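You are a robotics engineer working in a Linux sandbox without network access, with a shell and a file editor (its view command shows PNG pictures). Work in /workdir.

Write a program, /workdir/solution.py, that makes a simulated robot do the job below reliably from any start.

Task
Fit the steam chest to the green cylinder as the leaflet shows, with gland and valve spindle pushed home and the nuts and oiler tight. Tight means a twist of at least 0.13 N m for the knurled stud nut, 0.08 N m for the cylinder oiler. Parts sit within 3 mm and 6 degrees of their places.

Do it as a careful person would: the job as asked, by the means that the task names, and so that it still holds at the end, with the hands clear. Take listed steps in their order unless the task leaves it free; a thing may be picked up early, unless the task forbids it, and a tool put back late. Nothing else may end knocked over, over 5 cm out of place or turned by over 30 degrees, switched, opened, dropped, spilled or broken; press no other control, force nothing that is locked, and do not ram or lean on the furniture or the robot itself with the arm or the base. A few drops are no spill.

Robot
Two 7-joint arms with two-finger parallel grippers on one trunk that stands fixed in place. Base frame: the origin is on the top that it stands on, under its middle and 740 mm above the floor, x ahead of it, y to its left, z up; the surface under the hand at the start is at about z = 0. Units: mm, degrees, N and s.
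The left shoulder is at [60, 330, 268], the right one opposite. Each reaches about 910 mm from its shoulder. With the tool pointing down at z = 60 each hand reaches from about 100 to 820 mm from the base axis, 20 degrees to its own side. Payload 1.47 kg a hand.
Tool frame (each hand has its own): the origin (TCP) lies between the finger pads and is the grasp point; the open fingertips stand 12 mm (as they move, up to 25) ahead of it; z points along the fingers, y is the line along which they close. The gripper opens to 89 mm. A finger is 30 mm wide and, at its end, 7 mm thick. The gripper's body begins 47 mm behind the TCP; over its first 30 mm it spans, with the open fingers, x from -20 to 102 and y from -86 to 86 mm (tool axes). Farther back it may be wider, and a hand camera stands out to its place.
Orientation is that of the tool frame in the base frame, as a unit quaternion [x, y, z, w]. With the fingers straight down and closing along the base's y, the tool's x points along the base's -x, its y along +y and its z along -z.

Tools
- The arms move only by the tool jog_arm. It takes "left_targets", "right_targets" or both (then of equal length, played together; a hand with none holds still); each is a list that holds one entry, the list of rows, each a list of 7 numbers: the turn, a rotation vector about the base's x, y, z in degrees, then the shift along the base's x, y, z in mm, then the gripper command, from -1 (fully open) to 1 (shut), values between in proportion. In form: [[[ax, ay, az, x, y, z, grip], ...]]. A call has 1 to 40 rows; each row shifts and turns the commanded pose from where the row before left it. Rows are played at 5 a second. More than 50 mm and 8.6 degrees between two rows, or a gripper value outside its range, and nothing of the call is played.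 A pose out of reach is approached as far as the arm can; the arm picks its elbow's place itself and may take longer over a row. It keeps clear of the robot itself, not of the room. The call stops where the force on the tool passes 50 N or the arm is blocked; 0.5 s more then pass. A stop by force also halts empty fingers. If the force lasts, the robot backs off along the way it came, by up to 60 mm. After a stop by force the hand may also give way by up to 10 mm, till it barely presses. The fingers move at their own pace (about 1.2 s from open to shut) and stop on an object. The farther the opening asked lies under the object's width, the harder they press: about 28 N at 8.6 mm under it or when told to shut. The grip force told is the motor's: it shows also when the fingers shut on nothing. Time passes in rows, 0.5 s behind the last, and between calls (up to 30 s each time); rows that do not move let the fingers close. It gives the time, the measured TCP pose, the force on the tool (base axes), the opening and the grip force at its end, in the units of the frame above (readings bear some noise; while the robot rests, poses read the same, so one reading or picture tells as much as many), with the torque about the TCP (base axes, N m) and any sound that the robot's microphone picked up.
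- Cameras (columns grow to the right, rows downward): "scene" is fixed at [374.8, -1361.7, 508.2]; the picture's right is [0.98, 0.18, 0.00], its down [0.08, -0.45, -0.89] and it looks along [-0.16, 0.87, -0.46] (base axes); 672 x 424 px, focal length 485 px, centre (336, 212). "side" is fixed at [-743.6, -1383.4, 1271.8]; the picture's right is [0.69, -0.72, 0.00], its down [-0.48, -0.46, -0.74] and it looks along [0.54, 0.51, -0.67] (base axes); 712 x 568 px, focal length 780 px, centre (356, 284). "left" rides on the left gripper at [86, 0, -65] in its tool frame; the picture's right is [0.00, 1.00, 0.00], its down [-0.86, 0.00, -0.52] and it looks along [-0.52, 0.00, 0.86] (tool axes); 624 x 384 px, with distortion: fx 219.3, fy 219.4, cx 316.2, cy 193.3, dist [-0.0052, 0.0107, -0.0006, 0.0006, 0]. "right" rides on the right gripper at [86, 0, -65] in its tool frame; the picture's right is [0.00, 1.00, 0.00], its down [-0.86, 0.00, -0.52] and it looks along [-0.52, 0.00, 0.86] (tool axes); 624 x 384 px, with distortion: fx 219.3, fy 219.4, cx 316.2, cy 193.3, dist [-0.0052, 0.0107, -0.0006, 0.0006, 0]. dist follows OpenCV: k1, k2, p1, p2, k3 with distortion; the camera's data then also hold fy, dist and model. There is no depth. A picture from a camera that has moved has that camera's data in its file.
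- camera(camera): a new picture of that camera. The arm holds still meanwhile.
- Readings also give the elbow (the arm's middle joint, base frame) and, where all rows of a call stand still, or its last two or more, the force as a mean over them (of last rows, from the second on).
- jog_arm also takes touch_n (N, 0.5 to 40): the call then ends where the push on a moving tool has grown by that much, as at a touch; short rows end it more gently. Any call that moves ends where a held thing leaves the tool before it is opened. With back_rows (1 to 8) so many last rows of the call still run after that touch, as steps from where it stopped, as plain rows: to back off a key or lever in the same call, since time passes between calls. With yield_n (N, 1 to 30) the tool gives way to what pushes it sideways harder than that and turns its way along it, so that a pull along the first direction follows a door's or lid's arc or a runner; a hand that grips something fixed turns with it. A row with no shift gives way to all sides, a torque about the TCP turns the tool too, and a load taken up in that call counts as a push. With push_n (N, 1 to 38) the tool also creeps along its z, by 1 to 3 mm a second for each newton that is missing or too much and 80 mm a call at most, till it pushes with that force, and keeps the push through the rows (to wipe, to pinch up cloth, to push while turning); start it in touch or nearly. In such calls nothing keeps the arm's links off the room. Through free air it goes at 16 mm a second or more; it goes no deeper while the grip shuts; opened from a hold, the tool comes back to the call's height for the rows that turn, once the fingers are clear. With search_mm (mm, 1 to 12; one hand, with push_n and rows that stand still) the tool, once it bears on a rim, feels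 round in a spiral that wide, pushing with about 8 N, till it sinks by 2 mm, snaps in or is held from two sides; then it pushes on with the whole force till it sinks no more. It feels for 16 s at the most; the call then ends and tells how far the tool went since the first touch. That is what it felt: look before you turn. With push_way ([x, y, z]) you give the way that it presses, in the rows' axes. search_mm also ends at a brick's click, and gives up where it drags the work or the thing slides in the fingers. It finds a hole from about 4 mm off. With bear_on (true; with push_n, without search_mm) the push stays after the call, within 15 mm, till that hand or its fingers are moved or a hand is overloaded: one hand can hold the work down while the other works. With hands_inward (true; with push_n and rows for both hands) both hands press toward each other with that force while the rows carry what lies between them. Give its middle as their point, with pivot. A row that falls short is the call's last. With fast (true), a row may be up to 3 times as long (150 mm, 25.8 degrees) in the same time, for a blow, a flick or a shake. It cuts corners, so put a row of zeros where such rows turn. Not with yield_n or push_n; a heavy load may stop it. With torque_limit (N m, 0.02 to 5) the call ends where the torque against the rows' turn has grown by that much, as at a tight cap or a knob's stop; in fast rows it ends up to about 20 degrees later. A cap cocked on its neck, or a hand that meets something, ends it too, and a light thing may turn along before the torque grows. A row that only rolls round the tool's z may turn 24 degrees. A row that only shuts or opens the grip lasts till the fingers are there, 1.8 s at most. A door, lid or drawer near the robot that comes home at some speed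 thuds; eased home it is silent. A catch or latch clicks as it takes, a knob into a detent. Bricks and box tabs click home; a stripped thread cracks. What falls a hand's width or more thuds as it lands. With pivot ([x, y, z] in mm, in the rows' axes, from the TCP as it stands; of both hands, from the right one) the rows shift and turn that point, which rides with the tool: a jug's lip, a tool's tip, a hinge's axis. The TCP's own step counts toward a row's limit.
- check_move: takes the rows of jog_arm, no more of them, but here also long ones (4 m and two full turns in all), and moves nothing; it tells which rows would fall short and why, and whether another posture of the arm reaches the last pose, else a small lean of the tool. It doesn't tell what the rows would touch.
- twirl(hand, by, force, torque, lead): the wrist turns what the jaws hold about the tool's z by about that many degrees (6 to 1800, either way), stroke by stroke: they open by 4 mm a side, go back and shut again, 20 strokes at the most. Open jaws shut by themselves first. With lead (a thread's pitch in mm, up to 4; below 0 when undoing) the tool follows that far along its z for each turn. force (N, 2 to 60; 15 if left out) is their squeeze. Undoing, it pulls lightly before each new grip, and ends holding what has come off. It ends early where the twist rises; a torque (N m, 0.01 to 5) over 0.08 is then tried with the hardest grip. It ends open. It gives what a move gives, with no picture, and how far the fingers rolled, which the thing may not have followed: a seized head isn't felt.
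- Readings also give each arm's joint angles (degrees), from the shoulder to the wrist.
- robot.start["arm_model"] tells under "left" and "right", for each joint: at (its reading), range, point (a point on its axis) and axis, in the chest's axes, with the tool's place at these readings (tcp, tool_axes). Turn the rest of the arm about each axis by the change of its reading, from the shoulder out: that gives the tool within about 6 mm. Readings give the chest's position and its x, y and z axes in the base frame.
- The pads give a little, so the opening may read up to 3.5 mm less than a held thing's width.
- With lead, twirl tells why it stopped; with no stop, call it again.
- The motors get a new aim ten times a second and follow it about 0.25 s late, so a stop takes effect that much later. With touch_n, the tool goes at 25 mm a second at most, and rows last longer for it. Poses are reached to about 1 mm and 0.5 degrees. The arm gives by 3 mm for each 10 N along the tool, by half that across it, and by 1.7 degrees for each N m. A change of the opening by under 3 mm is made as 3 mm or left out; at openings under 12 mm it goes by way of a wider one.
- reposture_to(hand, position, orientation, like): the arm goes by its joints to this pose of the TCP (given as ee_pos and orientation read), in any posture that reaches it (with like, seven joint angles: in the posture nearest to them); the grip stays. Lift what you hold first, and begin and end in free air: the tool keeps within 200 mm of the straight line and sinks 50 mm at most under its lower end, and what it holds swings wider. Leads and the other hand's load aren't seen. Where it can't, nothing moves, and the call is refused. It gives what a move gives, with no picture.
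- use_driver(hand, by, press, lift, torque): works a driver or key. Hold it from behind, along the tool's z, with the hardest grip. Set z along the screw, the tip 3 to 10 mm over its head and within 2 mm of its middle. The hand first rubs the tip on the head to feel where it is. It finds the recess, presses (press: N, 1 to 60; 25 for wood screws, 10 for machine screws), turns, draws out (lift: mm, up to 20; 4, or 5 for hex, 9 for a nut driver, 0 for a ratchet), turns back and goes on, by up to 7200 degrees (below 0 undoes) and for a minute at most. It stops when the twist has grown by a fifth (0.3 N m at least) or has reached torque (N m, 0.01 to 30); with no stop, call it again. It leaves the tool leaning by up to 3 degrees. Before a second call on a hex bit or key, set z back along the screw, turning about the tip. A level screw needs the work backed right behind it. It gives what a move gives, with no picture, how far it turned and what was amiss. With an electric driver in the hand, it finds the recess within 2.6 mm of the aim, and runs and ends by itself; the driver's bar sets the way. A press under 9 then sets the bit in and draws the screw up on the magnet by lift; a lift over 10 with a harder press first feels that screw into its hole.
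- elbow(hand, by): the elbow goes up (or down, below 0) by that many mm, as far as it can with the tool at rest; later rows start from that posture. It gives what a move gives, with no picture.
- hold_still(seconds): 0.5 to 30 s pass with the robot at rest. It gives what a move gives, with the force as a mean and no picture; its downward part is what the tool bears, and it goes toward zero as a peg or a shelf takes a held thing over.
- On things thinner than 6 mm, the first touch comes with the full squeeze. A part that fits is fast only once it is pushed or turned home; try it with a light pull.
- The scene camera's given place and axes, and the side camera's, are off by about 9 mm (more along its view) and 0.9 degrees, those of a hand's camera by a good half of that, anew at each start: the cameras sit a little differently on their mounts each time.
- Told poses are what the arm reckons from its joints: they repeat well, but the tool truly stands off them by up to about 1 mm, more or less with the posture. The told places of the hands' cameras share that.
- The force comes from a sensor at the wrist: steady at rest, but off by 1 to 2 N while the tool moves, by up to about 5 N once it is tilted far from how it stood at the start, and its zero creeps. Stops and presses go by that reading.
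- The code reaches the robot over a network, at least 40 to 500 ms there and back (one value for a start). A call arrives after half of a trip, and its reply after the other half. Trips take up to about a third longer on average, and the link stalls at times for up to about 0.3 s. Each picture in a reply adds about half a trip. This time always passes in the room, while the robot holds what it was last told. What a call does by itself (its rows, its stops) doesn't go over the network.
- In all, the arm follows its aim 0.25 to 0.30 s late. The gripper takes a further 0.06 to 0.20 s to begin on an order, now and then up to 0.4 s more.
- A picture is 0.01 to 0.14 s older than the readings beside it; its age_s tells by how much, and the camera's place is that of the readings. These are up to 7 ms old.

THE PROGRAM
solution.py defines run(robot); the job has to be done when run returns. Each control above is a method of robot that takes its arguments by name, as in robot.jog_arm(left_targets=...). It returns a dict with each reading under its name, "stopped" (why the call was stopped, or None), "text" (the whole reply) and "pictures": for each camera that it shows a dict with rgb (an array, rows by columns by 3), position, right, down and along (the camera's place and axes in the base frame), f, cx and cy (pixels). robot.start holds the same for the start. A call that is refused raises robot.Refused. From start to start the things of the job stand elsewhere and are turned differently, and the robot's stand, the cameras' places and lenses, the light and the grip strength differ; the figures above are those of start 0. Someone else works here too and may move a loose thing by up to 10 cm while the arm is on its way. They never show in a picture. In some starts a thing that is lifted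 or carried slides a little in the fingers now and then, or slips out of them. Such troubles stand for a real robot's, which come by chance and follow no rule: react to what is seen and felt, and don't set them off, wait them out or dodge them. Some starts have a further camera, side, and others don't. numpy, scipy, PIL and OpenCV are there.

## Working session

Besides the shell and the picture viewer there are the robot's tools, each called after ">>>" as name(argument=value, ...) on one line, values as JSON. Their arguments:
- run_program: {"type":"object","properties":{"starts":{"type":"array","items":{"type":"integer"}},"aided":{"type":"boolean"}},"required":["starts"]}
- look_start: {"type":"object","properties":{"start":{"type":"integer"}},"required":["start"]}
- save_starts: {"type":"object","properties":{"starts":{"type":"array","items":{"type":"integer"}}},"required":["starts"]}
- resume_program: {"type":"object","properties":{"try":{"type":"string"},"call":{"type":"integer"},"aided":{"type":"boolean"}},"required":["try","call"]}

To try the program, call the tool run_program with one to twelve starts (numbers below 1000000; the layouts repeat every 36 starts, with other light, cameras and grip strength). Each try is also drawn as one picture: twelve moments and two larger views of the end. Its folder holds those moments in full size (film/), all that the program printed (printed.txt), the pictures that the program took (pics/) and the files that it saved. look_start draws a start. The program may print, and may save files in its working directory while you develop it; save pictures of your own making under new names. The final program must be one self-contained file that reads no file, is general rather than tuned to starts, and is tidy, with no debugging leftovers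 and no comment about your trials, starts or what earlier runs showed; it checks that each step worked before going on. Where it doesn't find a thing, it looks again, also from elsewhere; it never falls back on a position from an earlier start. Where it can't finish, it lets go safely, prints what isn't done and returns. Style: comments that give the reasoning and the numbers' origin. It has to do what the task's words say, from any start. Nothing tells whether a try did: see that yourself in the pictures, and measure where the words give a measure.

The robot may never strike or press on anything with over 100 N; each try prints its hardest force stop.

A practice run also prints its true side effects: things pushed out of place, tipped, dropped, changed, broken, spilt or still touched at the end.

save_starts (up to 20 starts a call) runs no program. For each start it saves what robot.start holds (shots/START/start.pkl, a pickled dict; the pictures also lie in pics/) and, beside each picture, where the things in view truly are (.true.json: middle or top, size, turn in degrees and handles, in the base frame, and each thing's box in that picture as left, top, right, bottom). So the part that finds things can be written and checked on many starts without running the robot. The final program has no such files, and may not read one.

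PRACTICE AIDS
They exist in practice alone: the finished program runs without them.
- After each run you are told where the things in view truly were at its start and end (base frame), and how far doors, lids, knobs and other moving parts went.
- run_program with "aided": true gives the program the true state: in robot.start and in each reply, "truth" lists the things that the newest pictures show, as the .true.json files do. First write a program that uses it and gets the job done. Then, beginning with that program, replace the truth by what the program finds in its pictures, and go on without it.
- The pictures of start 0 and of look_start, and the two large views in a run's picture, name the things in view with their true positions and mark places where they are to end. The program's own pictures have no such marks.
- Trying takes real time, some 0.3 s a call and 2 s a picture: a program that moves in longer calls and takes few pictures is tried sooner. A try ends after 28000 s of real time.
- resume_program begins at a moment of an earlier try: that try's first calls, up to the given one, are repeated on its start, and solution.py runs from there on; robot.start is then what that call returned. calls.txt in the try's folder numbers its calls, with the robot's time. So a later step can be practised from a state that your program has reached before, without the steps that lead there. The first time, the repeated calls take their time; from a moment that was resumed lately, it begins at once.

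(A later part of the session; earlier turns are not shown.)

```bash
cd /workdir; cat src/f_job.py
```

```text
# ------------------------------------------------------------------------------------------
# Knowing where things are, and moving them about
# ------------------------------------------------------------------------------------------
class Bench:
    """The two arms, and what is known of the things before them."""

    def __init__(self, robot):
        self.left, self.right = self.arms = [Arm(robot, "left"), Arm(robot, "right")]
        self.columns = [Thing("column", pose(foot * (1, 1, 0)))
                        for foot in (self.left.shoulder, self.right.shoulder, ORIGIN)]
        self.cylinder = None
        self.fitted = []        # the parts on it, in the leaflet's order
        self.parts = []         # all others
        self.stands = []        # the gaskets' rack and the spindle's rest
        self.heights = None     # of the leaflet and the other kits
        self.ready = self.bore_known = False
        self.searches = 0

    def assembly(self):
        return [self.cylinder] * bool(self.cylinder) + self.fitted

    def loose(self, kind=None):
        """The parts that are known to lie somewhere."""
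        return [part for part in self.parts if kind in (None, part.kind) and not part.lost
                and not any(part is arm.holding for arm in self.arms)]

    def things(self, without=None):
        return [thing for thing in self.assembly() + self.loose() + self.stands
                if thing is not without]

    def ground(self, without=None, columns=False):
        return Ground(self.things(without) + self.columns * columns, self.heights)

    def park(self, arm):
        """Out to the arm's own side, clear of the other arm wherever that may work."""
        side = np.sign(arm.shoulder[1])
        if not arm.parked:
            arm.opening = FULL_OPENING
            self.go(arm, tool_pose((160, 690 * side, 300), 180 + 60 * side))
            arm.parked = True

    def use(self, arm):
        self.park(self.left if arm is self.right else self.right)

    def go(self, arm, goal, then=()):
        if not arm.travel(goal, self.ground(), then):
            raise Setback(f"the {arm.side} arm finds no way")

    def clear_of_ground(self, arm, tool, room=10):
        """A tool pose, raised if need be until the hand and its load have that much room."""
        sink = self.ground().room(apply(tool, arm.body()), room)
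        return moved(tool, max(0, room - sink) * Z)

    # ---- taking stock --------------------------------------------------------------------
    def survey(self, x=330, z=250):
        """Pictures of the whole mat from above, every 230 mm. The kit lies within about half
        a metre of the cylinder, which stands before the robot."""
        views, middle = [], self.cylinder and self.cylinder.pose[1, 3]
        for arm, side in ((self.left, 1), (self.right, -1)):
            for y in side * np.array([115, 345, 575, 805]):
                far = abs(y) > 400 and side > 0 if middle is None else abs(y - middle) > 600
                self.use(arm)
                arm.opening = FULL_OPENING
                if not far and arm.travel(tool_pose((x, y, z), 180 + 90 * side, -20), self.ground()):
                    views.append(arm.look())
                    for cylinder in find(views[-1], ["cylinder"]) if middle is None else ():
                        middle = cylinder.pose[1, 3] if cylinder.score > 1.3 else None
        return views

    def take_stock(self, views, as_laid_out):
        """The loose parts are those that the views show best, as many as the kit has left.
        Earlier ones that they don't show make up the number."""
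        found, assembly = [], self.assembly()
        for view in views:
            for part in find(view, list(HOLDS), assembly, as_laid_out):
                part.score += 0.4 * share_in_sight(view, part, assembly) \
                    - norm(part.centre - view.camera[:3, 3]) / 1500
                if abs(part.centre[1] - self.cylinder.pose[1, 3]) < 620:
                    found.append(part)
        found, earlier = best_apart(found), [] if as_laid_out else self.parts
        earlier = [part for part in earlier if not any(
            other.kind == part.kind and overlap(part, other) for other in found)]
        self.parts, self.bore_known = [], False
        for part in found + sorted(earlier, key=lambda p: not (p.lost or perched(p))):
            if sum(other.kind == part.kind for other in self.fitted + self.parts) < COUNTS[part.kind]:
                self.parts.append(part)
        self.stands = [] if as_laid_out else self.stands
        for part in self.parts:
            if on_stand(part) and (as_laid_out or not any(overlap(s, part) for s in self.stands)):
                part.stand = Thing(STANDS[part.kind], part.pose)
                self.stands.append(part.stand)
        heights = map_the_rest(views, self.things())
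        self.heights = heights if as_laid_out else np.minimum(self.heights, heights)

    def set_up(self):
        """Find the cylinder and the parts, and calibrate both cameras on them."""
        views = []
        for x in (330, 220, 420):
            views += self.survey(x)
            if self.cylinder is None:
                found = best_apart([thing for view in views for thing in find(view, ["cylinder"])])
                if not found:
                    continue
                self.cylinder = found[0]
                self.cylinder.pose = found[0].pose @ pose(yaw=90 - 90 * rod_end(views, found[0]))
                self.take_stock(views, True)
            for arm in (self.right, self.left):
                views += [] if arm.calibrated else self.calibrate(arm)
            self.take_stock(views, True)
            if len(self.parts) == sum(COUNTS.values()) - 1:
                break
        if self.cylinder is None:
            raise Setback("the cylinder is nowhere to be seen")
        self.ready = True

    def calibrate(self, arm):
        """Calibrate on the cylinder or, if that is far from this arm, on one of the plates.
        Returns the views taken."""
        def awkwardness(thing):
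            return abs(norm((thing.pose[:3, 3] - arm.shoulder)[:2]) - 400) \
                - 150 * (thing is self.cylinder)

        self.use(arm)
        plates = [part for part in self.loose() if part.kind in ("gasket", "chest", "cover")]
        for anchor in sorted([self.cylinder] + plates, key=awkwardness):
            views, away = [], heading(anchor.pose[:3, 3] - arm.shoulder)
            for yaw, aside in ((90, -40), (90, 40), (180, 0), (270, 0)):
                z = 160 if anchor is self.cylinder else anchor.centre[2] + 100
                tool = tool_pose((*anchor.pose[:2, 3], z), away + yaw) @ pose((-10, aside, 0))
                if arm.travel(self.clear_of_ground(arm, tool), self.ground()):
                    views.append(arm.look())
            before, copy = arm.mount_error, anchor.at(anchor.pose)
            if len(views) >= 3 and calibrate(views, copy) > 0.55:
                anchor.pose, arm.calibrated = copy.pose, True
                return views
            arm.mount_error = before
        raise Setback(f"the {arm.side} camera could not be calibrated")

    # ---- looking closely -----------------------------------------------------------------
    def measure_assembly(self, view):
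        """Fit the cylinder, and the parts on it within their play. It stands loose, so it is
        searched for farther off if it is not where it was."""
        cylinder, riders, held = self.cylinder, self.fitted, view.arm.holding
        others, before = self.things() + [held] * bool(held), [t.pose for t in self.assembly()]
        if len(view.visible_edges(cylinder, others, riders)[0]) < 50:
            return
        spreads = {cylinder: [1.5, 1.5, 0.7, 0.1, 0.1, 0.7],
                   **{part: [0.3, 0.3, 0.1, 0.1, 0.1, 0.3] for part in riders}}
        for reach, spacing, turns, enough in ((4, 0.5, (1.5, 0.75), 0.4), (110, 2, (21, 3), 0.6)):
            carry(cylinder, riders, pose((*cylinder.pose[:2, 3], 0), heading(cylinder.pose[:, 0])))
            view.scan(cylinder, lattice((X, reach, spacing), (Y, reach, spacing)),
                      lattice((Z, *turns)), others, riders)
            fit_edges([view], spreads, others)
            note("assembly", ps(cylinder.pose), round(view.support(cylinder, others, riders), 2), len(view.visible_edges(cylinder, others, riders)[0]))
            if view.support(cylinder, others, riders) > enough:
                return
            for thing, at in zip(self.assembly(), before):
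                thing.pose = at

    def now_lies(self, part, at):
        """Note a part's pose. As long as it lies as it was laid out, that shows its stand's."""
        if norm(np.r_[difference(part.pose, at)]) > 15:
            part.stand, part.failed_grips = None, []
        part.pose, part.lost = at, False
        if part.stand:
            part.stand.pose = at

    def notice(self, view, wanted):
        """Follow up the loose parts around the wanted one: they may have been moved. Returns
        whether the view shows the wanted one."""
        if perched(wanted):
            self.measure_assembly(view)
        known, seen = self.assembly(), []
        unhidden = view.unhidden(known)
        for part in self.loose():
            if norm(part.centre - wanted.centre) < 150 and share_in_sight(view, part, known) > 0.5:
                copy = part.at(part.pose)
                sharpen(view, copy, known)
                colours, edges = likeness(view, copy, unhidden), view.support(copy, known)
                if colours + edges > 1.45 or edges > (0.5 if perched(part) else 0.85):
                    self.now_lies(part, copy.pose)
                    seen.append(part)
        missed = [part for part in self.loose() if part not in seen and not perched(part)
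                  and norm(part.centre - wanted.centre) < 260]
        for found in find(view, sorted({part.kind for part in missed}), known + seen):
            same = [part for part in self.parts if part.kind == found.kind and part not in seen]
            part = min(same, key=lambda p: norm(p.centre - found.centre), default=None)
            if part in missed and norm(part.centre - found.centre) < 150 and (
                    found.score > 1.3 or part is wanted and overlap(part, found)):
                self.now_lies(part, found.pose)
                self.bore_known &= part.kind != "chest"
                seen.append(part)
        for chest in seen:
            end = bore_end(view, chest, known + self.loose()) if chest.kind == "chest" else 0
            if end:
                chest.pose, self.bore_known = chest.pose @ pose(yaw=90 - 90 * end), True
        return wanted in seen

    def views_of(self, point, sides):
        """Pictures of a point, each from one of the sides (headings from it to the camera),
        taken by whichever arm gets there more easily."""
        options = []
        for arm, side, lean in itertools.product(self.arms, sides, (0, -20, 20)):
            # The camera is then 200 mm away, and looks down at 50 degrees.
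            tool = tool_pose(point, side + 180, lean) @ pose((40, 0, -90))
            options.append((arm.strain(tool) + 0.5 * abs(lean) + 40 * arm.parked, len(options),
                            arm, side, tool))
        done = []
        for strain, _, arm, side, tool in sorted(options):
            if strain < np.inf and side not in done:
                self.use(arm)
                arm.opening = FULL_OPENING
                if arm.travel(self.clear_of_ground(arm, tool), self.ground()):
                    done.append(side)
                    yield arm.look()

    def look_for(self, part):
        """Look from three sides at where a part was last known to be, and failing that over
        the whole mat. Each search takes other sides than the one before."""
        self.searches += 1
        sides, place = 35 * self.searches + np.array([0, 90, 180, 270]), part.centre
        if part.lost:
            # It may have come to lie on top of anything near, so the hand stays above that.
            place[2] = self.ground().height(place, 35) + 15
        for second_look in (False, True):
            views = []
            for view in itertools.islice(self.views_of(place, sides), 3):
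                if not part.lost and self.notice(view, part):
                    return
                if not views and norm((place - self.cylinder.centre)[:2]) < 120:
                    self.measure_assembly(view)
                views.append(view)
            part.lost, self.bore_known = True, self.bore_known and part.kind != "chest"
            found = make_out(views, part.kind, place, self.things()) if len(views) > 1 else None
            note("make_out", part.kind, found and (ps(found.pose), np.round(found.detail, 2), perched(found)))
            if found:
                self.now_lies(part, found.pose)
                if second_look or norm(found.centre - place) < 70:
                    return
            place, sides = found.centre if found else place * (1, 1, 0), sides + 45
            part.lost = True
        self.take_stock(self.survey((330, 220, 420)[self.searches % 3], 210), False)
        raise Setback(f"the {part.kind} is not where it was")

    def find_bore(self, chest):
        ends = heading(chest.pose[:, 0]) + np.array([0, 180, 35, 215, -35, 145])
        for view in self.views_of(chest.centre, ends):
            if not self.notice(view, chest):
                self.look_for(chest)
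            if self.bore_known:
                return
        raise Setback("neither end of the chest could be seen")

    # ---- handling ------------------------------------------------------------------------
    def pick_up(self, part, goals, screwed=False):
        """Close the fingers on a part so that it can be brought to one of the goals. Returns
        the plan, or None if no arm has such a grip."""
        out_of_reach, seen_by, seen_from = [], None, None
        for _ in range(6):
            if part.kind == "chest" and not self.bore_known:
                self.find_bore(part)
            for plan in plans(self.arms, part, goals, self.ground(part, True), screwed):
                arm, tool = plan.arm, part.pose @ plan.grip
                if not any(other is arm and norm(difference(at, tool)[1]) < 8
                           for other, at in out_of_reach):
                    self.use(arm)
                    arm.opening = plan.opening
                    if arm.travel(above(tool), self.ground(), [tool]):
                        break
                    out_of_reach.append((arm, tool))
            else:
                return None
            # The arm's errors change with its posture, so the last look is from about here.
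            if arm is seen_by and norm(np.r_[difference(seen_from, arm.aim)]) < 35:
                self.grasp(plan, part)
                return plan
            seen_from = arm.aim
            seen_by = arm if self.notice(arm.look(), part) else self.look_for(part)
        raise Setback(f"the {part.kind} could not be made out from close by")

    def grasp(self, plan, part):
        """Come down on a part, and close the fingers."""
        arm, tool, width = plan.arm, part.pose @ plan.grip, plan.hold.width
        note("grasp", part.kind, plan.hold[:2], "pinch" * (plan.hold is PINCH), tp(tool), plan.lift)
        part.failed_grips.append((arm, tool))       # until it has worked
        if plan.hold is PINCH:
            # The fingertips advance by 2 mm as they close, which presses them to the ground.
            arm.move(above(tool, 4), step=4, touch_n=6)
            arm.move(above(tool, -5), step=1, touch_n=2, touching=True)
            there = arm.tool[2, 3] < tool[2, 3] + 1
        else:
            arm.move(tool, step=4, touch_n=6)
            there = norm(difference(arm.tool, tool)[0]) < 2.5
        if there:
            # The fingers press hardest from 8.6 mm under the width on.
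            arm.grip(width - 10 if width > 24 else 0)
        if not there or not -4.5 < arm.width - width < 2:
            part.lost = True
            raise Setback(f"the fingers did not get hold of the {part.kind}")
        arm.holding, arm.in_hand, arm.held_width = part, inv(plan.grip), arm.width
        arm.taken_from, part.stand = None if perched(part) else part.pose, None
        part.failed_grips.pop()

    @staticmethod
    def lift(arm):
        arm.shift(8 * Z, step=3)
        arm.shift(22 * Z, step=8)

    def measure_load(self, view):
        """Where the held part really is. It can slide between the pads and swing about the
        closing direction, but little else. Returns whether it could be made out."""
        arm, part = view.arm, view.arm.holding
        part.pose, others = view.tool @ arm.in_hand, self.assembly()
        x, y, z = view.tool[:3, :3].T
        back, pads = arm.in_hand[:3, :3].T, apply(inv(arm.in_hand), tip_reach(arm.width) * Z)
        motions = np.array([np.r_[size * back @ way, ORIGIN] for size, way in
                            ((1.5, X), (0.4, Y), (0.8, Z))]
                           + [np.r_[np.radians(size) * np.cross(pads, back @ way), size * back @ way]
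                              for size, way in ((0.3, X), (0.8, Y), (0.4, Z))]).T
        view.scan(part, lattice((x, 3, 0.3), (y, 1.2, 0.3)), [ORIGIN], others)
        fit_edges([view], {part: motions}, others)
        if view.support(part, others) < 0.5:
            part.pose = view.tool @ arm.in_hand
            view.scan(part, lattice((x, 12, 0.7), (z, 10, 1)), lattice((y, 24, 3)), others)
            fit_edges([view], {part: 2 * motions}, others)
            if view.support(part, others) < 0.4:
                return False
        arm.in_hand = inv(view.tool) @ part.pose
        return True

    @staticmethod
    def let_go(arm):
        """Open by 5 mm a side, and lift the hand off."""
        arm.holding = arm.way_out = None
        arm.grip(arm.width + 12)
        arm.move(above(arm.aim, 10), step=4, touching=True)
        arm.move(above(arm.aim, 35), step=15, touching=True)

    def put_down(self, arm, goal):
        """Set the held part down at a pose on the bench; False if the arm can't get there."""
        part, tool = arm.holding, goal @ inv(arm.in_hand)
        if not arm.travel(moved(tool, 30 * Z), self.ground(), [moved(tool, 10 * Z)]):
            return False
        seen = self.measure_load(arm.look())
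        tool = goal @ inv(arm.in_hand)
        if not arm.move(moved(tool, 5 * Z), step=5, touch_n=6):
            arm.move(moved(tool, -2 * Z), step=1, touch_n=2, touching=True)
        self.now_lies(part, goal)
        part.lost = not seen or arm.tool[2, 3] > tool[2, 3] + 3
        self.let_go(arm)
        return True

    def clear_hands(self):
        """After a setback, bring both hands out into free air. What one of them still holds is
        put back, or else on a free spot, or at worst on whatever is under it."""
        for arm in self.arms:
            part, arm.aim = arm.holding, arm.tool
            if not part and not arm.parked and self.ground().room(apply(arm.aim, arm.body()), 10) < 30:
                self.let_go(arm)
            if part and arm.way_out is not None:
                self.withdraw(arm)
            if part:
                as_held = moved(part.pose, -part.centre * (1, 1, 0)
                                - apply(part.pose, part.shape.corners)[:, 2].min() * Z)
                goals = [pose(spot, yaw) @ as_held for yaw in (0, 90, -90, 180)
                         for spot in self.free_spots(part)]
                if not any(goal is not None and self.put_down(arm, goal)
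                           for goal in [arm.taken_from] + goals):
                    arm.shift((20 - arm.aim[2, 3]) * Z, step=4, touch_n=4, touching=True)
                    self.let_go(arm)
                    part.lost = True
                part.lost |= perched(part)

    @staticmethod
    def withdraw(arm):
        """Take a part back along the way to its seat."""
        arm.move(arm.way_out, step=3, touch_n=10, touching=True)
        arm.way_out = None

    def free_spots(self, part):
        """Places with room for the fingers all round a part, in easy reach of the arm that
        works at the cylinder, and near to where the part is."""
        ground, y = self.ground(part), self.cylinder.pose[1, 3]
        spots = patch(range(200, 441, 20), y + np.arange(-300, 301, 20))
        radius = part.shape.radius + 45
        taken = np.max([ground.height(spots + r * way, 12) for r in np.arange(0, radius, 12)
                        for way in Shape.spokes(Z, 16)], 0)
        tall = np.max([ground.height(spots + r * way, 20) for r in (60, 100, 140)
                       for way in Shape.spokes(Z, 16)], 0)
        columns = np.min([norm(spots - column.pose[:3, 3], axis=1) for column in self.columns], 0)
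        cost = (20 * taken + 2 * tall + 3 * np.maximum(0, 290 - columns)
                + 0.5 * norm(spots - part.centre, axis=1))
        chosen = []
        for spot in spots[np.argsort(cost)]:
            if len(chosen) < 3 and all(norm(spot - other) > 90 for other in chosen):
                chosen.append(spot)
        return chosen

    def rearrange(self, part, goals, screwed):
        """Set a part down the right way up, where it can be gripped for its goals. If one move
        can't do that, move it out into the open or tip it part of the way."""
        ground, places = self.ground(part, True), []
        up = part.pose[2, :3]
        for (number, spot), (resting, period) in itertools.product(
                enumerate(self.free_spots(part)), RESTING[part.kind]):
            for yaw in range(0, 360, 30) if not on_stand(Thing(part.kind, resting)) else ():
                at = pose(spot, yaw) @ resting
                ready = next(plans(self.arms, part.at(at), goals[::len(goals) // 3 + 1], ground,
                                   screwed), None)
                same_way_up = angle_between(at[2, :3], up) < 20
                places.append((at, 10 * number + (0 if ready else 150 + 50 * same_way_up)))
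        plan = self.pick_up(part, places)
        if plan is None:
            raise Setback(f"neither arm can get at the {part.kind}")
        self.lift(plan.arm)
        if not self.put_down(plan.arm, plan.goal):
            raise Setback(f"the {plan.arm.side} arm finds no way")

    def choose(self, kind):
        """The part of this kind to take next. One that has fallen may lie in the way, so it
        goes first."""
        for x in (330, 220, 420):
            if not any(part.kind == kind for part in self.parts):
                self.take_stock(self.survey(x, 210), False)
        part = min((part for part in self.parts if part.kind == kind), default=None,
                   key=lambda p: (not p.lost, not perched(p), norm(p.centre - self.cylinder.centre)))
        if part is None:
            raise Setback(f"no {kind} is to be seen")
        if part.lost:
            self.look_for(part)
        return part

    def fetch(self, part, seats, screwed):
        """Close the fingers on a part, ready for one of the seats. Returns the plan and that seat."""
        goals = [(self.cylinder.pose @ seat, 0) for seat in seats]
        for _ in range(4):
            if part.lost:
                self.look_for(part)
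            plan = self.pick_up(part, goals, screwed)
            if plan:
                return plan, inv(self.cylinder.pose) @ plan.goal
            self.rearrange(part, goals, screwed)
        raise Setback(f"there is no grip from which the {part.kind} can be fitted")
```

```bash
cd /workdir; cat src/d_motion.py src/e_plan.py
```

```text
# ------------------------------------------------------------------------------------------
# Moving the arms
# ------------------------------------------------------------------------------------------
class Setback(Exception):
    """A step did not go as planned. It may be tried again."""


class FellShort(Setback):
    """The arm did not get where it was sent."""


DOWN = pose(pitch=180)


def tool_pose(xyz, yaw, lean=0, roll=0):
    """Fingers down. At yaw 0 the camera is on the side of -x; a lean lowers the camera."""
    return pose(xyz, yaw, -lean, roll) @ DOWN


def attitude(tool):
    """Yaw, lean and roll, as tool_pose takes them."""
    m = tool @ DOWN
    return np.degrees([np.arctan2(m[1, 0], m[0, 0]), np.arcsin(np.clip(m[2, 0], -1, 1)),
                       np.arctan2(m[2, 1], m[2, 2])])


class Ground:
    """The height of all that stands on the bench, on a millimetre grid. The hands come from
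    above, so this is all that is needed to keep them clear."""
    CORNER, SIZE = np.array([-300, -1300]), np.array([1200, 2600])
    RING = np.array([(0, 0)] + [(np.cos(a), np.sin(a)) for a in np.arange(8) * np.pi / 4])

    def __init__(self, things, heights=None):
        self.z = np.zeros(self.SIZE, np.float32)
        solids = [apply(t.pose, corners) for t in things for _, corners, _ in t.shape.solids]
        for corners in sorted(solids, key=lambda c: c[:, 2].max()):
            cells = ((corners[:, :2] - self.CORNER)[:, ::-1] * 16).astype(np.int32)
            cv2.fillConvexPoly(self.z, cv2.convexHull(cells), corners[:, 2].max(), shift=4)
        if heights is not None:
            np.maximum(self.z, heights, out=self.z)

    def height(self, points, margin=0):
        """The greatest height within margin of each point."""
        cells = points[..., None, :2] + margin * self.RING - self.CORNER + 0.5
        i, j = np.moveaxis(np.clip(cells, 0, self.SIZE - 1).astype(int), -1, 0)
        return self.z[i, j].max(-1)

    def room(self, points, margin):
        """How far the points may sink, if they keep margin away from things sideways."""
        return (points[..., 2] - self.height(points, margin)).min(-1)


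class Arm:
    CRUISE = 200        # an empty hand's height: 25 mm of finger and 15 to spare over the oiler

    def __init__(self, robot, side):
        self.robot, self.side, self.reply = robot, side, robot.start
        model = robot.start["arm_model"][side]
        self.shoulder = np.add(robot.start["chest position"], model["point"][0])
        self.roll_sign = np.sign(np.dot(model["axis"][6], model["tool_axes"][2]))
        self.told_mount = inv(self.tool) @ camera_pose(robot.start["pictures"][side])
        self.mount_error, self.calibrated = np.eye(4), False
        self.mat_colour = np.array([-0.25, 0, 4.4])     # as View.colours last measured it
        self.aim, self.landings = self.tool, 1      # the pose that the motors were last told
        self.opening = FULL_OPENING
        self.holding = self.in_hand = None          # a Thing, and its pose in the tool frame
        self.held_width = self.taken_from = None    # as it was taken: the opening, and its pose
        self.way_out = None                         # from a seat: the pose to withdraw to
        self.parked = False

    @property
    def tool(self):
        rotation = Rotation.from_quat(self.reply[self.side + "_orientation"]).as_matrix()
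        return rigid(rotation, self.reply[self.side + "_ee_pos"])

    @property
    def width(self):
        return self.reply[self.side + "_width"]

    @property
    def force(self):
        return np.array(self.reply[self.side + "_force"], float)

    @property
    def wrench(self):
        """The force and the torque on the tool."""
        return np.array([self.force, self.reply[self.side + "_wrist_torque"]], float)

    @property
    def roll(self):
        """The last joint's angle, counted about the tool's z."""
        return self.roll_sign * self.reply[self.side + "_joint angles"][6]

    def look(self):
        return View(self.robot.camera(camera=self.side)["pictures"][self.side], self)

    def rows(self, start, poses, step, angle):
        grip = float(np.clip(1 - 2 * self.opening / FULL_OPENING, -1, 1))
        rows = []
        for a, b in zip([start] + poses, poses):
            shift, degrees = difference(a, b)
            count = max(1, int(np.ceil(max(norm(shift) / step, norm(degrees) / angle) - 1e-6)))
            rows += [[*map(float, np.r_[degrees, shift] / count), grip]] * count
        return rows

    def take_reply(self, reply, touching):
        """Keep track of the commanded pose. The joints move in steps, so single readings
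        scatter by 0.3 mm about it; in free air their running mean tells it better."""
        self.reply, self.parked = reply, False
        shift, degrees = difference(self.aim, self.tool)
        fell_short = not touching and (norm(shift) > 4 or norm(degrees) > 2)
        if reply["stopped"] or fell_short:
            self.aim, self.landings = self.tool, 0
        elif not touching:
            self.landings = min(self.landings + 1, 5)
            self.aim = moved(self.aim, shift / self.landings, degrees / self.landings)
        if self.holding:
            self.holding.pose = self.tool @ self.in_hand
            if "left the tool" in (reply["stopped"] or "") or self.width < self.held_width - 6:
                part, self.holding = self.holding, None
                part.lost = True
                raise Setback(f"the {part.kind} slipped out of the fingers")
        if "passed its limit" in (reply["stopped"] or ""):
            raise Setback("the hand met something")
        if "leant on" in reply["text"] and not touching:
            raise FellShort("the arm met something")
        if fell_short and not reply["stopped"]:
            raise FellShort("the arm fell short of its aim")

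    def move(self, *poses, step=40, angle=8, touching=False, **options):
        """Go through the poses in straight lines. Returns why the call ended early, or None."""
        rows = self.rows(self.aim, list(poses), step, angle)
        for first in range(0, len(rows), 40):
            for row in rows[first:first + 40]:
                self.aim = moved(self.aim, row[3:6], row[:3])
            reply = self.robot.jog_arm(**{self.side + "_targets": [rows[first:first + 40]]},
                                       **options)
            self.take_reply(reply, touching)
            if reply["stopped"]:
                return reply["stopped"]
        return None

    def shift(self, by, **options):
        return self.move(moved(self.aim, by), **options)

    def true_up(self, goal):
        """The arm stops up to 1 mm off its aim; take that out, as far as the readings show it."""
        for _ in range(3):
            shift = (goal - self.tool)[:3, 3] * (1, 1, 0)
            if norm(shift) > 0.35:
                self.shift(np.clip(0.8 * shift, -1, 1), touching=True)

    def press(self, poses, newtons, way, **options):
        """Go through poses while the robot's force control keeps up a push along a way."""
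        stopped = self.move(*poses, push_n=newtons, push_way=[float(c) for c in way],
                            touching=True, **options)
        self.aim = moved(self.aim, ((self.tool - self.aim)[:3, 3] @ way) * way)
        return stopped

    def wiggle(self, way, radius):
        """Push a part lightly along a way while it circles three times, out and back in, and
        rocks a little, so that it passes over the place where it drops in."""
        a = unit(np.cross(way, Y if abs(way[2]) > 0.5 else Z))
        b, phases = np.cross(way, a), np.linspace(0, np.pi, 25)[1:]
        self.press([moved(self.aim, radius * abs(np.sin(t)) ** 0.7
                          * (np.cos(6 * t) * a + np.sin(6 * t) * b), 0.4 * np.sin(10 * t) * way)
                    for t in phases], 3, way)

    def relax(self, zero, way, turning=True):
        """Follow what has pushed the tool across a way, or twisted it, since the wrench read
        zero. The arm gives by 1.5 to 3 mm for 10 N, and by 1.7 degrees for each N m."""
        force, torque = self.wrench - zero
        force, torque = force - (force @ way) * way, (torque @ way) * way * turning
        if norm(force) > 1 or norm(torque) > 0.08:
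            self.move(moved(self.aim, np.clip(0.2 * force, -2, 2), 1.7 * torque), touching=True)

    def grip(self, opening):
        self.opening = float(np.clip(opening, 0, FULL_OPENING))
        self.move(self.aim, touching=True)

    def twirl(self, degrees, twist, pitch):
        """Screw down what is between the fingers. Returns whether it took the twist."""
        self.holding = None
        self.take_reply(self.robot.twirl(hand=self.side, by=degrees, force=20, torque=twist,
                                         lead=pitch), touching=True)
        self.aim, self.opening = self.tool, self.width
        return "rose to the torque" in (self.reply["stopped"] or "")

    def can_follow(self, poses):
        """Ask the robot whether the arm reaches all of these poses, one after the other."""
        for step in (60, 120, 240):     # check_move takes long rows, but no more than 40
            kept = [self.aim]
            for here, following in zip(poses, poses[1:]):
                (shift, degrees), onward = difference(kept[-1], here), difference(here, following)
                corner = min(norm(shift), norm(onward[0])) > 3 and \
                    angle_between(shift, onward[0]) > 50
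                if corner or norm(shift) + 2 * norm(degrees) > step:
                    kept.append(here)
            if len(kept) <= 40:
                rows = self.rows(self.aim, kept[1:] + poses[-1:], 1e4, 180)
                try:
                    reply = self.robot.check_move(**{self.side + "_targets": [rows]})
                except self.robot.Refused:
                    return False
                return "fall short" not in reply["text"]
        return False

    def usual_roll(self, tool):
        """About where the last joint stands at a pose, with the elbow up."""
        return wrap(heading(tool[:3, 3] - self.shoulder) + 180 - attitude(tool)[0])

    def out_in_the_open(self, place):
        """A place moved ahead until the hand can turn freely there: 260 mm from the arm's
        own column, 200 mm from the other arm's and from the pole at the origin."""
        place = np.array(place, float)
        x, y = self.shoulder[:2]
        for column_x, column_y, radius in ((x, y, 260), (x, -y, 200), (0, 0, 200)):
            if abs(place[1] - column_y) < radius:
                place[0] = max(place[0], column_x + np.sqrt(radius ** 2
                                                            - (place[1] - column_y) ** 2))
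        return place

    def routes(self, start, roll, goal, ground, body, cruise=0):
        """Ways from start to goal, one for each way round that the wrist may have: each is a
        list of poses and the wrist's roll at its end. The hand leaves the columns before it
        turns, and keeps its body (points in the tool frame) 15 mm clear of the ground."""
        a, b = (np.r_[m[:3, 3], attitude(m)] for m in (start, goal))
        usual = roll + wrap(self.usual_roll(start) - roll)
        swing = wrap(heading(b[:3] - self.shoulder) - heading(a[:3] - self.shoulder))
        final = self.usual_roll(goal)
        finals = [f for f in (final, final - 360 * np.sign(final)) if abs(f) < 215]
        for final in sorted(finals, key=lambda f: abs(f - usual) * (abs(f) < 185) + 9 * abs(f)
                            * (abs(f) >= 185)):
            b[3] = a[3] + swing - (final - usual)
            turning = abs(b[3] - a[3]) > 30
            stops, open_legs = [a, b], []
            if turning or norm(b[:2] - a[:2]) > 110:
                leave, enter = self.out_in_the_open(a), self.out_in_the_open(b)
                upright = [g * (1, 1, 1, 1, 0, 0) if turning and abs(g[4]) > 20 else g
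                           for g in (leave, enter)]
                stops, open_legs = [a, leave, *upright, enter, b], [1, 2, 3]
            places, in_the_open = [a], [False]
            for leg, (p, q) in enumerate(zip(stops, stops[1:])):
                count = int(np.ceil(max(norm((q - p)[:2]) / 36, norm((q - p)[3:]) / 7.6)))
                for t in np.arange(1, count + 1) / max(count, 1):
                    place = p + (q - p) * t
                    places.append(self.out_in_the_open(place) if leg in open_legs else place)
                    in_the_open.append(leg in open_legs)
            places = np.array(places)
            places[:, 2] = self.heights(places, np.array(in_the_open), a[2], b[2], ground, body,
                                        cruise)
            poses = [tool_pose(p[:3], *p[3:]) for p in places]
            yield poses[int(places[0, 2] < a[2] + 1):] + [goal] * int(
                places[-1, 2] > b[2] + 0.01 or len(places) == 1), final

    @staticmethod
    def heights(places, in_the_open, first, last, ground, body, cruise):
        """The tool's height along a way. The arm cuts corners by some 30 mm, so it rises that
        much ahead of a high thing, and it does not dip between two of them."""
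        run = np.r_[0, np.cumsum(norm(np.diff(places[:, :2], axis=0), axis=1))]
        needed = np.array([15 - ground.room(apply(tool_pose(p[:3] * (1, 1, 0), *p[3:]), body), 15)
                           for p in places])
        apart = np.abs(run[:, None] - run)
        z = (needed - 1.5 * np.maximum(apart - 36, 0)).max(1)
        z[[0, -1]] = needed[[0, -1]]
        climb = np.minimum(first + 1.5 * run, last + 1.5 * (run[-1] - run))
        z = np.maximum(z, np.where(in_the_open, np.minimum(climb, cruise), 0))
        z = np.maximum(z, np.maximum(first - 1.2 * run, last - 1.2 * (run[-1] - run)))
        return np.minimum(np.maximum.accumulate(z), np.maximum.accumulate(z[::-1])[::-1])

    def body(self, load=None):
        """Points on the hand, and on a load (a Thing in the tool frame)."""
        points = hand_shape(round(self.opening)).skin
        if load is None and self.holding:
            load = self.holding.at(self.in_hand)
        return points if load is None else np.vstack([points, apply(load.pose, load.shape.skin)])

    def travel(self, goal, ground, then=()):
        """Go to a pose over whatever lies between; False if the arm can't, or can't go on to
        the poses in then. A load is carried low, so that it can't fall far."""
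        cruise = 0 if self.holding else self.CRUISE
        for poses, _ in self.routes(self.aim, self.roll, goal, ground, self.body(), cruise):
            if self.can_follow(poses + list(then)):
                way = [self.aim] + poses
                try:
                    stopped = self.move(*poses, step=49, angle=8.5)
                except FellShort:
                    # It keeps farther from the robot than the check foresaw: back out again.
                    reached = np.argmin([norm(np.r_[difference(self.tool, at)]) for at in way])
                    self.move(*way[reached::-1][:5], touching=True)
                    self.aim = self.tool
                    return False
                if stopped:
                    raise Setback(stopped)
                return True
        return False

    def strain(self, tool):
        """How awkward a pose is likely to be for this arm; infinite if it is out of reach.
        The last joint lies 247 mm behind the TCP and reaches 724 mm from the shoulder."""
        wrist = apply(tool, (0, 0, -247)) - self.shoulder
        radius = norm(wrist[:2])
        stretch = np.hypot(radius - 76, wrist[2]) + 76
        # The arm also has to pass the pole, and the other arm's column with its bulky joints.
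        pole, other = (norm(foot - np.clip(foot @ wrist[:2] / radius ** 2, 0, 1) * wrist[:2])
                       for foot in (-self.shoulder[:2], -2 * self.shoulder[:2] * (0, 1)))
        if stretch > 730 or radius < 150 or pole < 90 or other < 130:
            return np.inf
        return (0.3 * max(0, 250 - radius) + 0.3 * max(0, stretch - 620) + 0.02 * radius
                + 0.8 * max(0, 160 - pole) + 0.5 * max(0, 220 - other)
                + 0.6 * max(0, abs(self.usual_roll(tool)) - 140))


# ------------------------------------------------------------------------------------------
# Choosing a grip
# ------------------------------------------------------------------------------------------
def patch(xs=(0,), ys=(0,), zs=(0,)):
    return np.array(list(itertools.product(xs, ys, zs)), float)


# A hold is a closing direction and a width, and the points where the pads may bear (all in the
# part's frame). The pad has to reach some way beyond such a point for it to count, and may stand
# up to slide mm off their middle. The less handy holds have a cost.
Hold = collections.namedtuple("Hold", "across width points reach slide cost", defaults=(24, 0))

# A gasket that lies flat leaves no room below its edges, and level fingertips ride over them.
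# Leaning fingers catch it with their lowest corners, which are set down beside its middle.
PINCH = Hold(Y, 58, patch(), 0, cost=60)
HOLDS = {
    "gasket": [Hold(Y, 58, patch(xs=range(-42, 43, 2)), 2.5), PINCH,
               *(Hold(Y, 14, patch(xs=range(-28, 29, 2), ys=[y]), 2.5, 8, 25) for y in (-22, 22))],
    "valve": [Hold(Y, 28, patch(xs=range(-14, 15, 2), zs=range(7, 22, 2)), 1),
              Hold(X, 30, patch(ys=range(-13, 14, 2), zs=range(7, 22, 2)), 1, cost=1)],
    "chest": [Hold(Y, 58, patch(range(-42, 43, 3), zs=range(9, 26, 3)), 1),
              *(Hold(Y, 14, patch(range(-27, 28, 3), [y], range(9, 26, 3)), 1, 8, 25)
                for y in (-22, 22)),
              *(Hold(Z, 26, patch(range(-30, 31, 3), y + np.arange(-6, 7, 3), [13]), 1, cost=25)
                for y in (-22, 22))],
    "gland": [Hold(across, 23, patch(xs=range(1, 14)), 4) for across in Shape.spokes(X, 6)[:3]],
    "spindle": [Hold(across, 15, patch(xs=range(1, 24)), 4) for across in Shape.spokes(X, 6)[:3]],
    "cover": [Hold(Y, 58, patch(xs=range(-42, 43, 2), zs=(3, 4.5, 6)), 1)],
    "nut": [Hold(across, 17.6, patch(zs=range(3, 12)), 1) for across in Shape.spokes(Z, 12)[:6]],
    "oiler": [Hold(across, 25.6, patch(zs=range(17, 31)), 3)
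              for across in Shape.spokes(Z, 12)[:6]],
}
LEANS = (0, 10, -10, 20, -20, 30, -30, 43, -43, 55, -55)

# The grip is the tool's pose in the part's frame. The part has to be let go lift above its
# goal if the fingers would otherwise touch down first.
Plan = collections.namedtuple("Plan", "arm hold grip opening goal lift")


def above(tool, distance=55):
    """A pose to come down from, sliding along the pads. From 55 mm, the camera sees the part
    ahead of the fingers."""
    across = tool[:3, 1]
    return moved(tool, distance * unit(Z - across[2] * across))


@functools.lru_cache(maxsize=None)
def finger_points(*openings):
    """The leading edges of the fingers, at each of some openings."""
    rim = [(x, y, 0) for x in (-15, -7.5, 0, 7.5, 15) for y in (0, 7)]
    rim += [(x, 14, -8) for x in (-12, 0, 12)]
    rim += [(x, y, z) for x in (-15, 15) for y in (0, 7) for z in (-6, -12, -20, -30)]
    return np.array([(x, side * (opening / 2 + y), tip_reach(opening) + z)
                     for opening in openings for side in (-1, 1) for x, y, z in rim])


def pad_places(hold, frame, centred):
    """Ways to shift the tool from a frame so that the pads bear well, and what each costs."""
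    if hold is PINCH:
        return np.array([(15 * np.sign(frame[2, 0]), 0, -tip_reach(hold.width))]), np.zeros(1)
    points, slide = apply(inv(frame), hold.points)[:, ::2], 0 if centred else hold.slide
    slides, depths = (a.ravel() for a in np.meshgrid(np.arange(-slide, slide + 1, 2.0),
                                                    np.arange(-8, 18, 1.0)))
    bears = (np.abs(points[:, 0] - slides[:, None]) <= 15 - hold.reach / 2) \
        & (points[:, 1] <= depths[:, None] - hold.reach + 0.01)
    share = bears / np.maximum(bears.sum(1, keepdims=True), 1)
    middle = share @ points
    # What keeps a part from swinging between the pads is the length along which they bear.
    length = np.sqrt(12 * np.maximum((share @ points ** 2 - middle ** 2).sum(1), 1e-6))
    # The farther they reach past it, the more surely they have it.
    spare = depths - points[:, 1].min()
    cost = (150 / length + 12 * (1 - bears.sum(1) / max(bears.sum(1).max(), 1)) + 0.1 * depths
            + 0.3 * np.abs(middle[:, 0] - slides) + 0.5 * np.abs(middle[:, 0])
            + np.maximum(0, 14 - spare))
    good = length > 5
    return np.c_[slides, 0 * slides, depths - tip_reach(hold.width)][good], cost[good]


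def complete_plan(arm, thing, hold, frame, goal, ground, screwed):
    """The best place for the pads that leaves the hand clear at both ends, with its cost."""
    shifts, cost = pad_places(hold, frame, screwed)
    width, start, end = hold.width, thing.pose @ frame, goal @ frame
    room, gaps = (-0.8, [(4, 0)]) if hold is PINCH else (1.5, [(7, 0), (4, 10)])
    lift = room - ground.room(apply(end, finger_points(width, width + 8) + shifts[:, None]), 2.5)
    # A gasket is gripped past its underside, so it has to fall the last bit along the studs.
    fall = 12 if thing.kind == "gasket" else 0
    cost = cost + 25 * ((lift > 0) & (goal[2, 3] + lift > SHOULDER - 1.5))
    for gap, extra in gaps:
        points = finger_points(width, width + gap, width + 2 * gap) + shifts[:, None]
        clear = (ground.room(apply(start, points), 0.5 * gap) >= room) & (lift <= fall + 0.01)
        if clear.any():
            best = np.where(clear, cost, np.inf).argmin()
            grip = frame @ pose(shifts[best])
            body = hand_shape(round(width + 2 * gap)).skin
            body = body[body[:, 2] < -25]
            if min(ground.room(apply(at @ grip, body), 5) for at in (thing.pose, goal)) > 5:
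                return cost[best] + extra, Plan(arm, hold, grip, width + 2 * gap, goal,
                                                max(lift[best], 0))
    return np.inf, None


def plans(arms, thing, goals, ground, screwed=False):
    """Ways to take a part and bring it to one of the goals, each a pose with a cost, without
    letting go in between; the best first. One to be screwed on is gripped along its axis."""
    queue = []
    for hold, side, lean in itertools.product(HOLDS[thing.kind], (-1, 1), LEANS):
        across = side * thing.pose[:3, :3] @ hold.across
        roll = 90 - angle_between(across, Z)
        start = pose(apply(thing.pose, hold.points.mean(0)), heading(across) - 90, roll=roll) \
            @ tool_pose(ORIGIN, 0, lean)
        frame = inv(thing.pose) @ start
        if abs(roll) > 45 or screwed and frame[2, 2] > -0.999 \
                or hold is PINCH and not 14 < angle_between(frame[:3, 2], -Z) < 33:
            continue
        # Leaning back from the spindle's head, the camera can see its tip.
        blind = thing.kind == "spindle" and (frame[0, 2] > -0.3 or frame[0, 0] < 0)
        for arm in arms:
            effort = 12 if arm.parked else min(10, 0.2 * norm(difference(arm.aim, start)[1]))
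            effort += arm.strain(start) + 0.3 * abs(lean) + 0.5 * abs(roll) + 35 * blind + hold.cost
            effort += 150 * sum(other is arm and norm(difference(at, start)[1]) < 8
                                for other, at in thing.failed_grips)
            for goal, extra in goals if effort < np.inf else ():
                end = goal @ frame
                if abs(end[2, 1]) < 0.1 and end[2, 2] < -0.5:
                    cost = effort + extra + arm.strain(end) + 0.3 * angle_between(end[:3, 2], -Z)
                    queue.append((cost, len(queue), None, (arm, thing, hold, frame, goal)))
    heapq.heapify(queue)
    while queue and queue[0][0] < np.inf:
        cost, number, plan, draft = heapq.heappop(queue)
        if plan:
            yield plan
        else:
            extra, plan = complete_plan(*draft, ground, screwed)
            heapq.heappush(queue, (cost + extra, number, plan, None))
```

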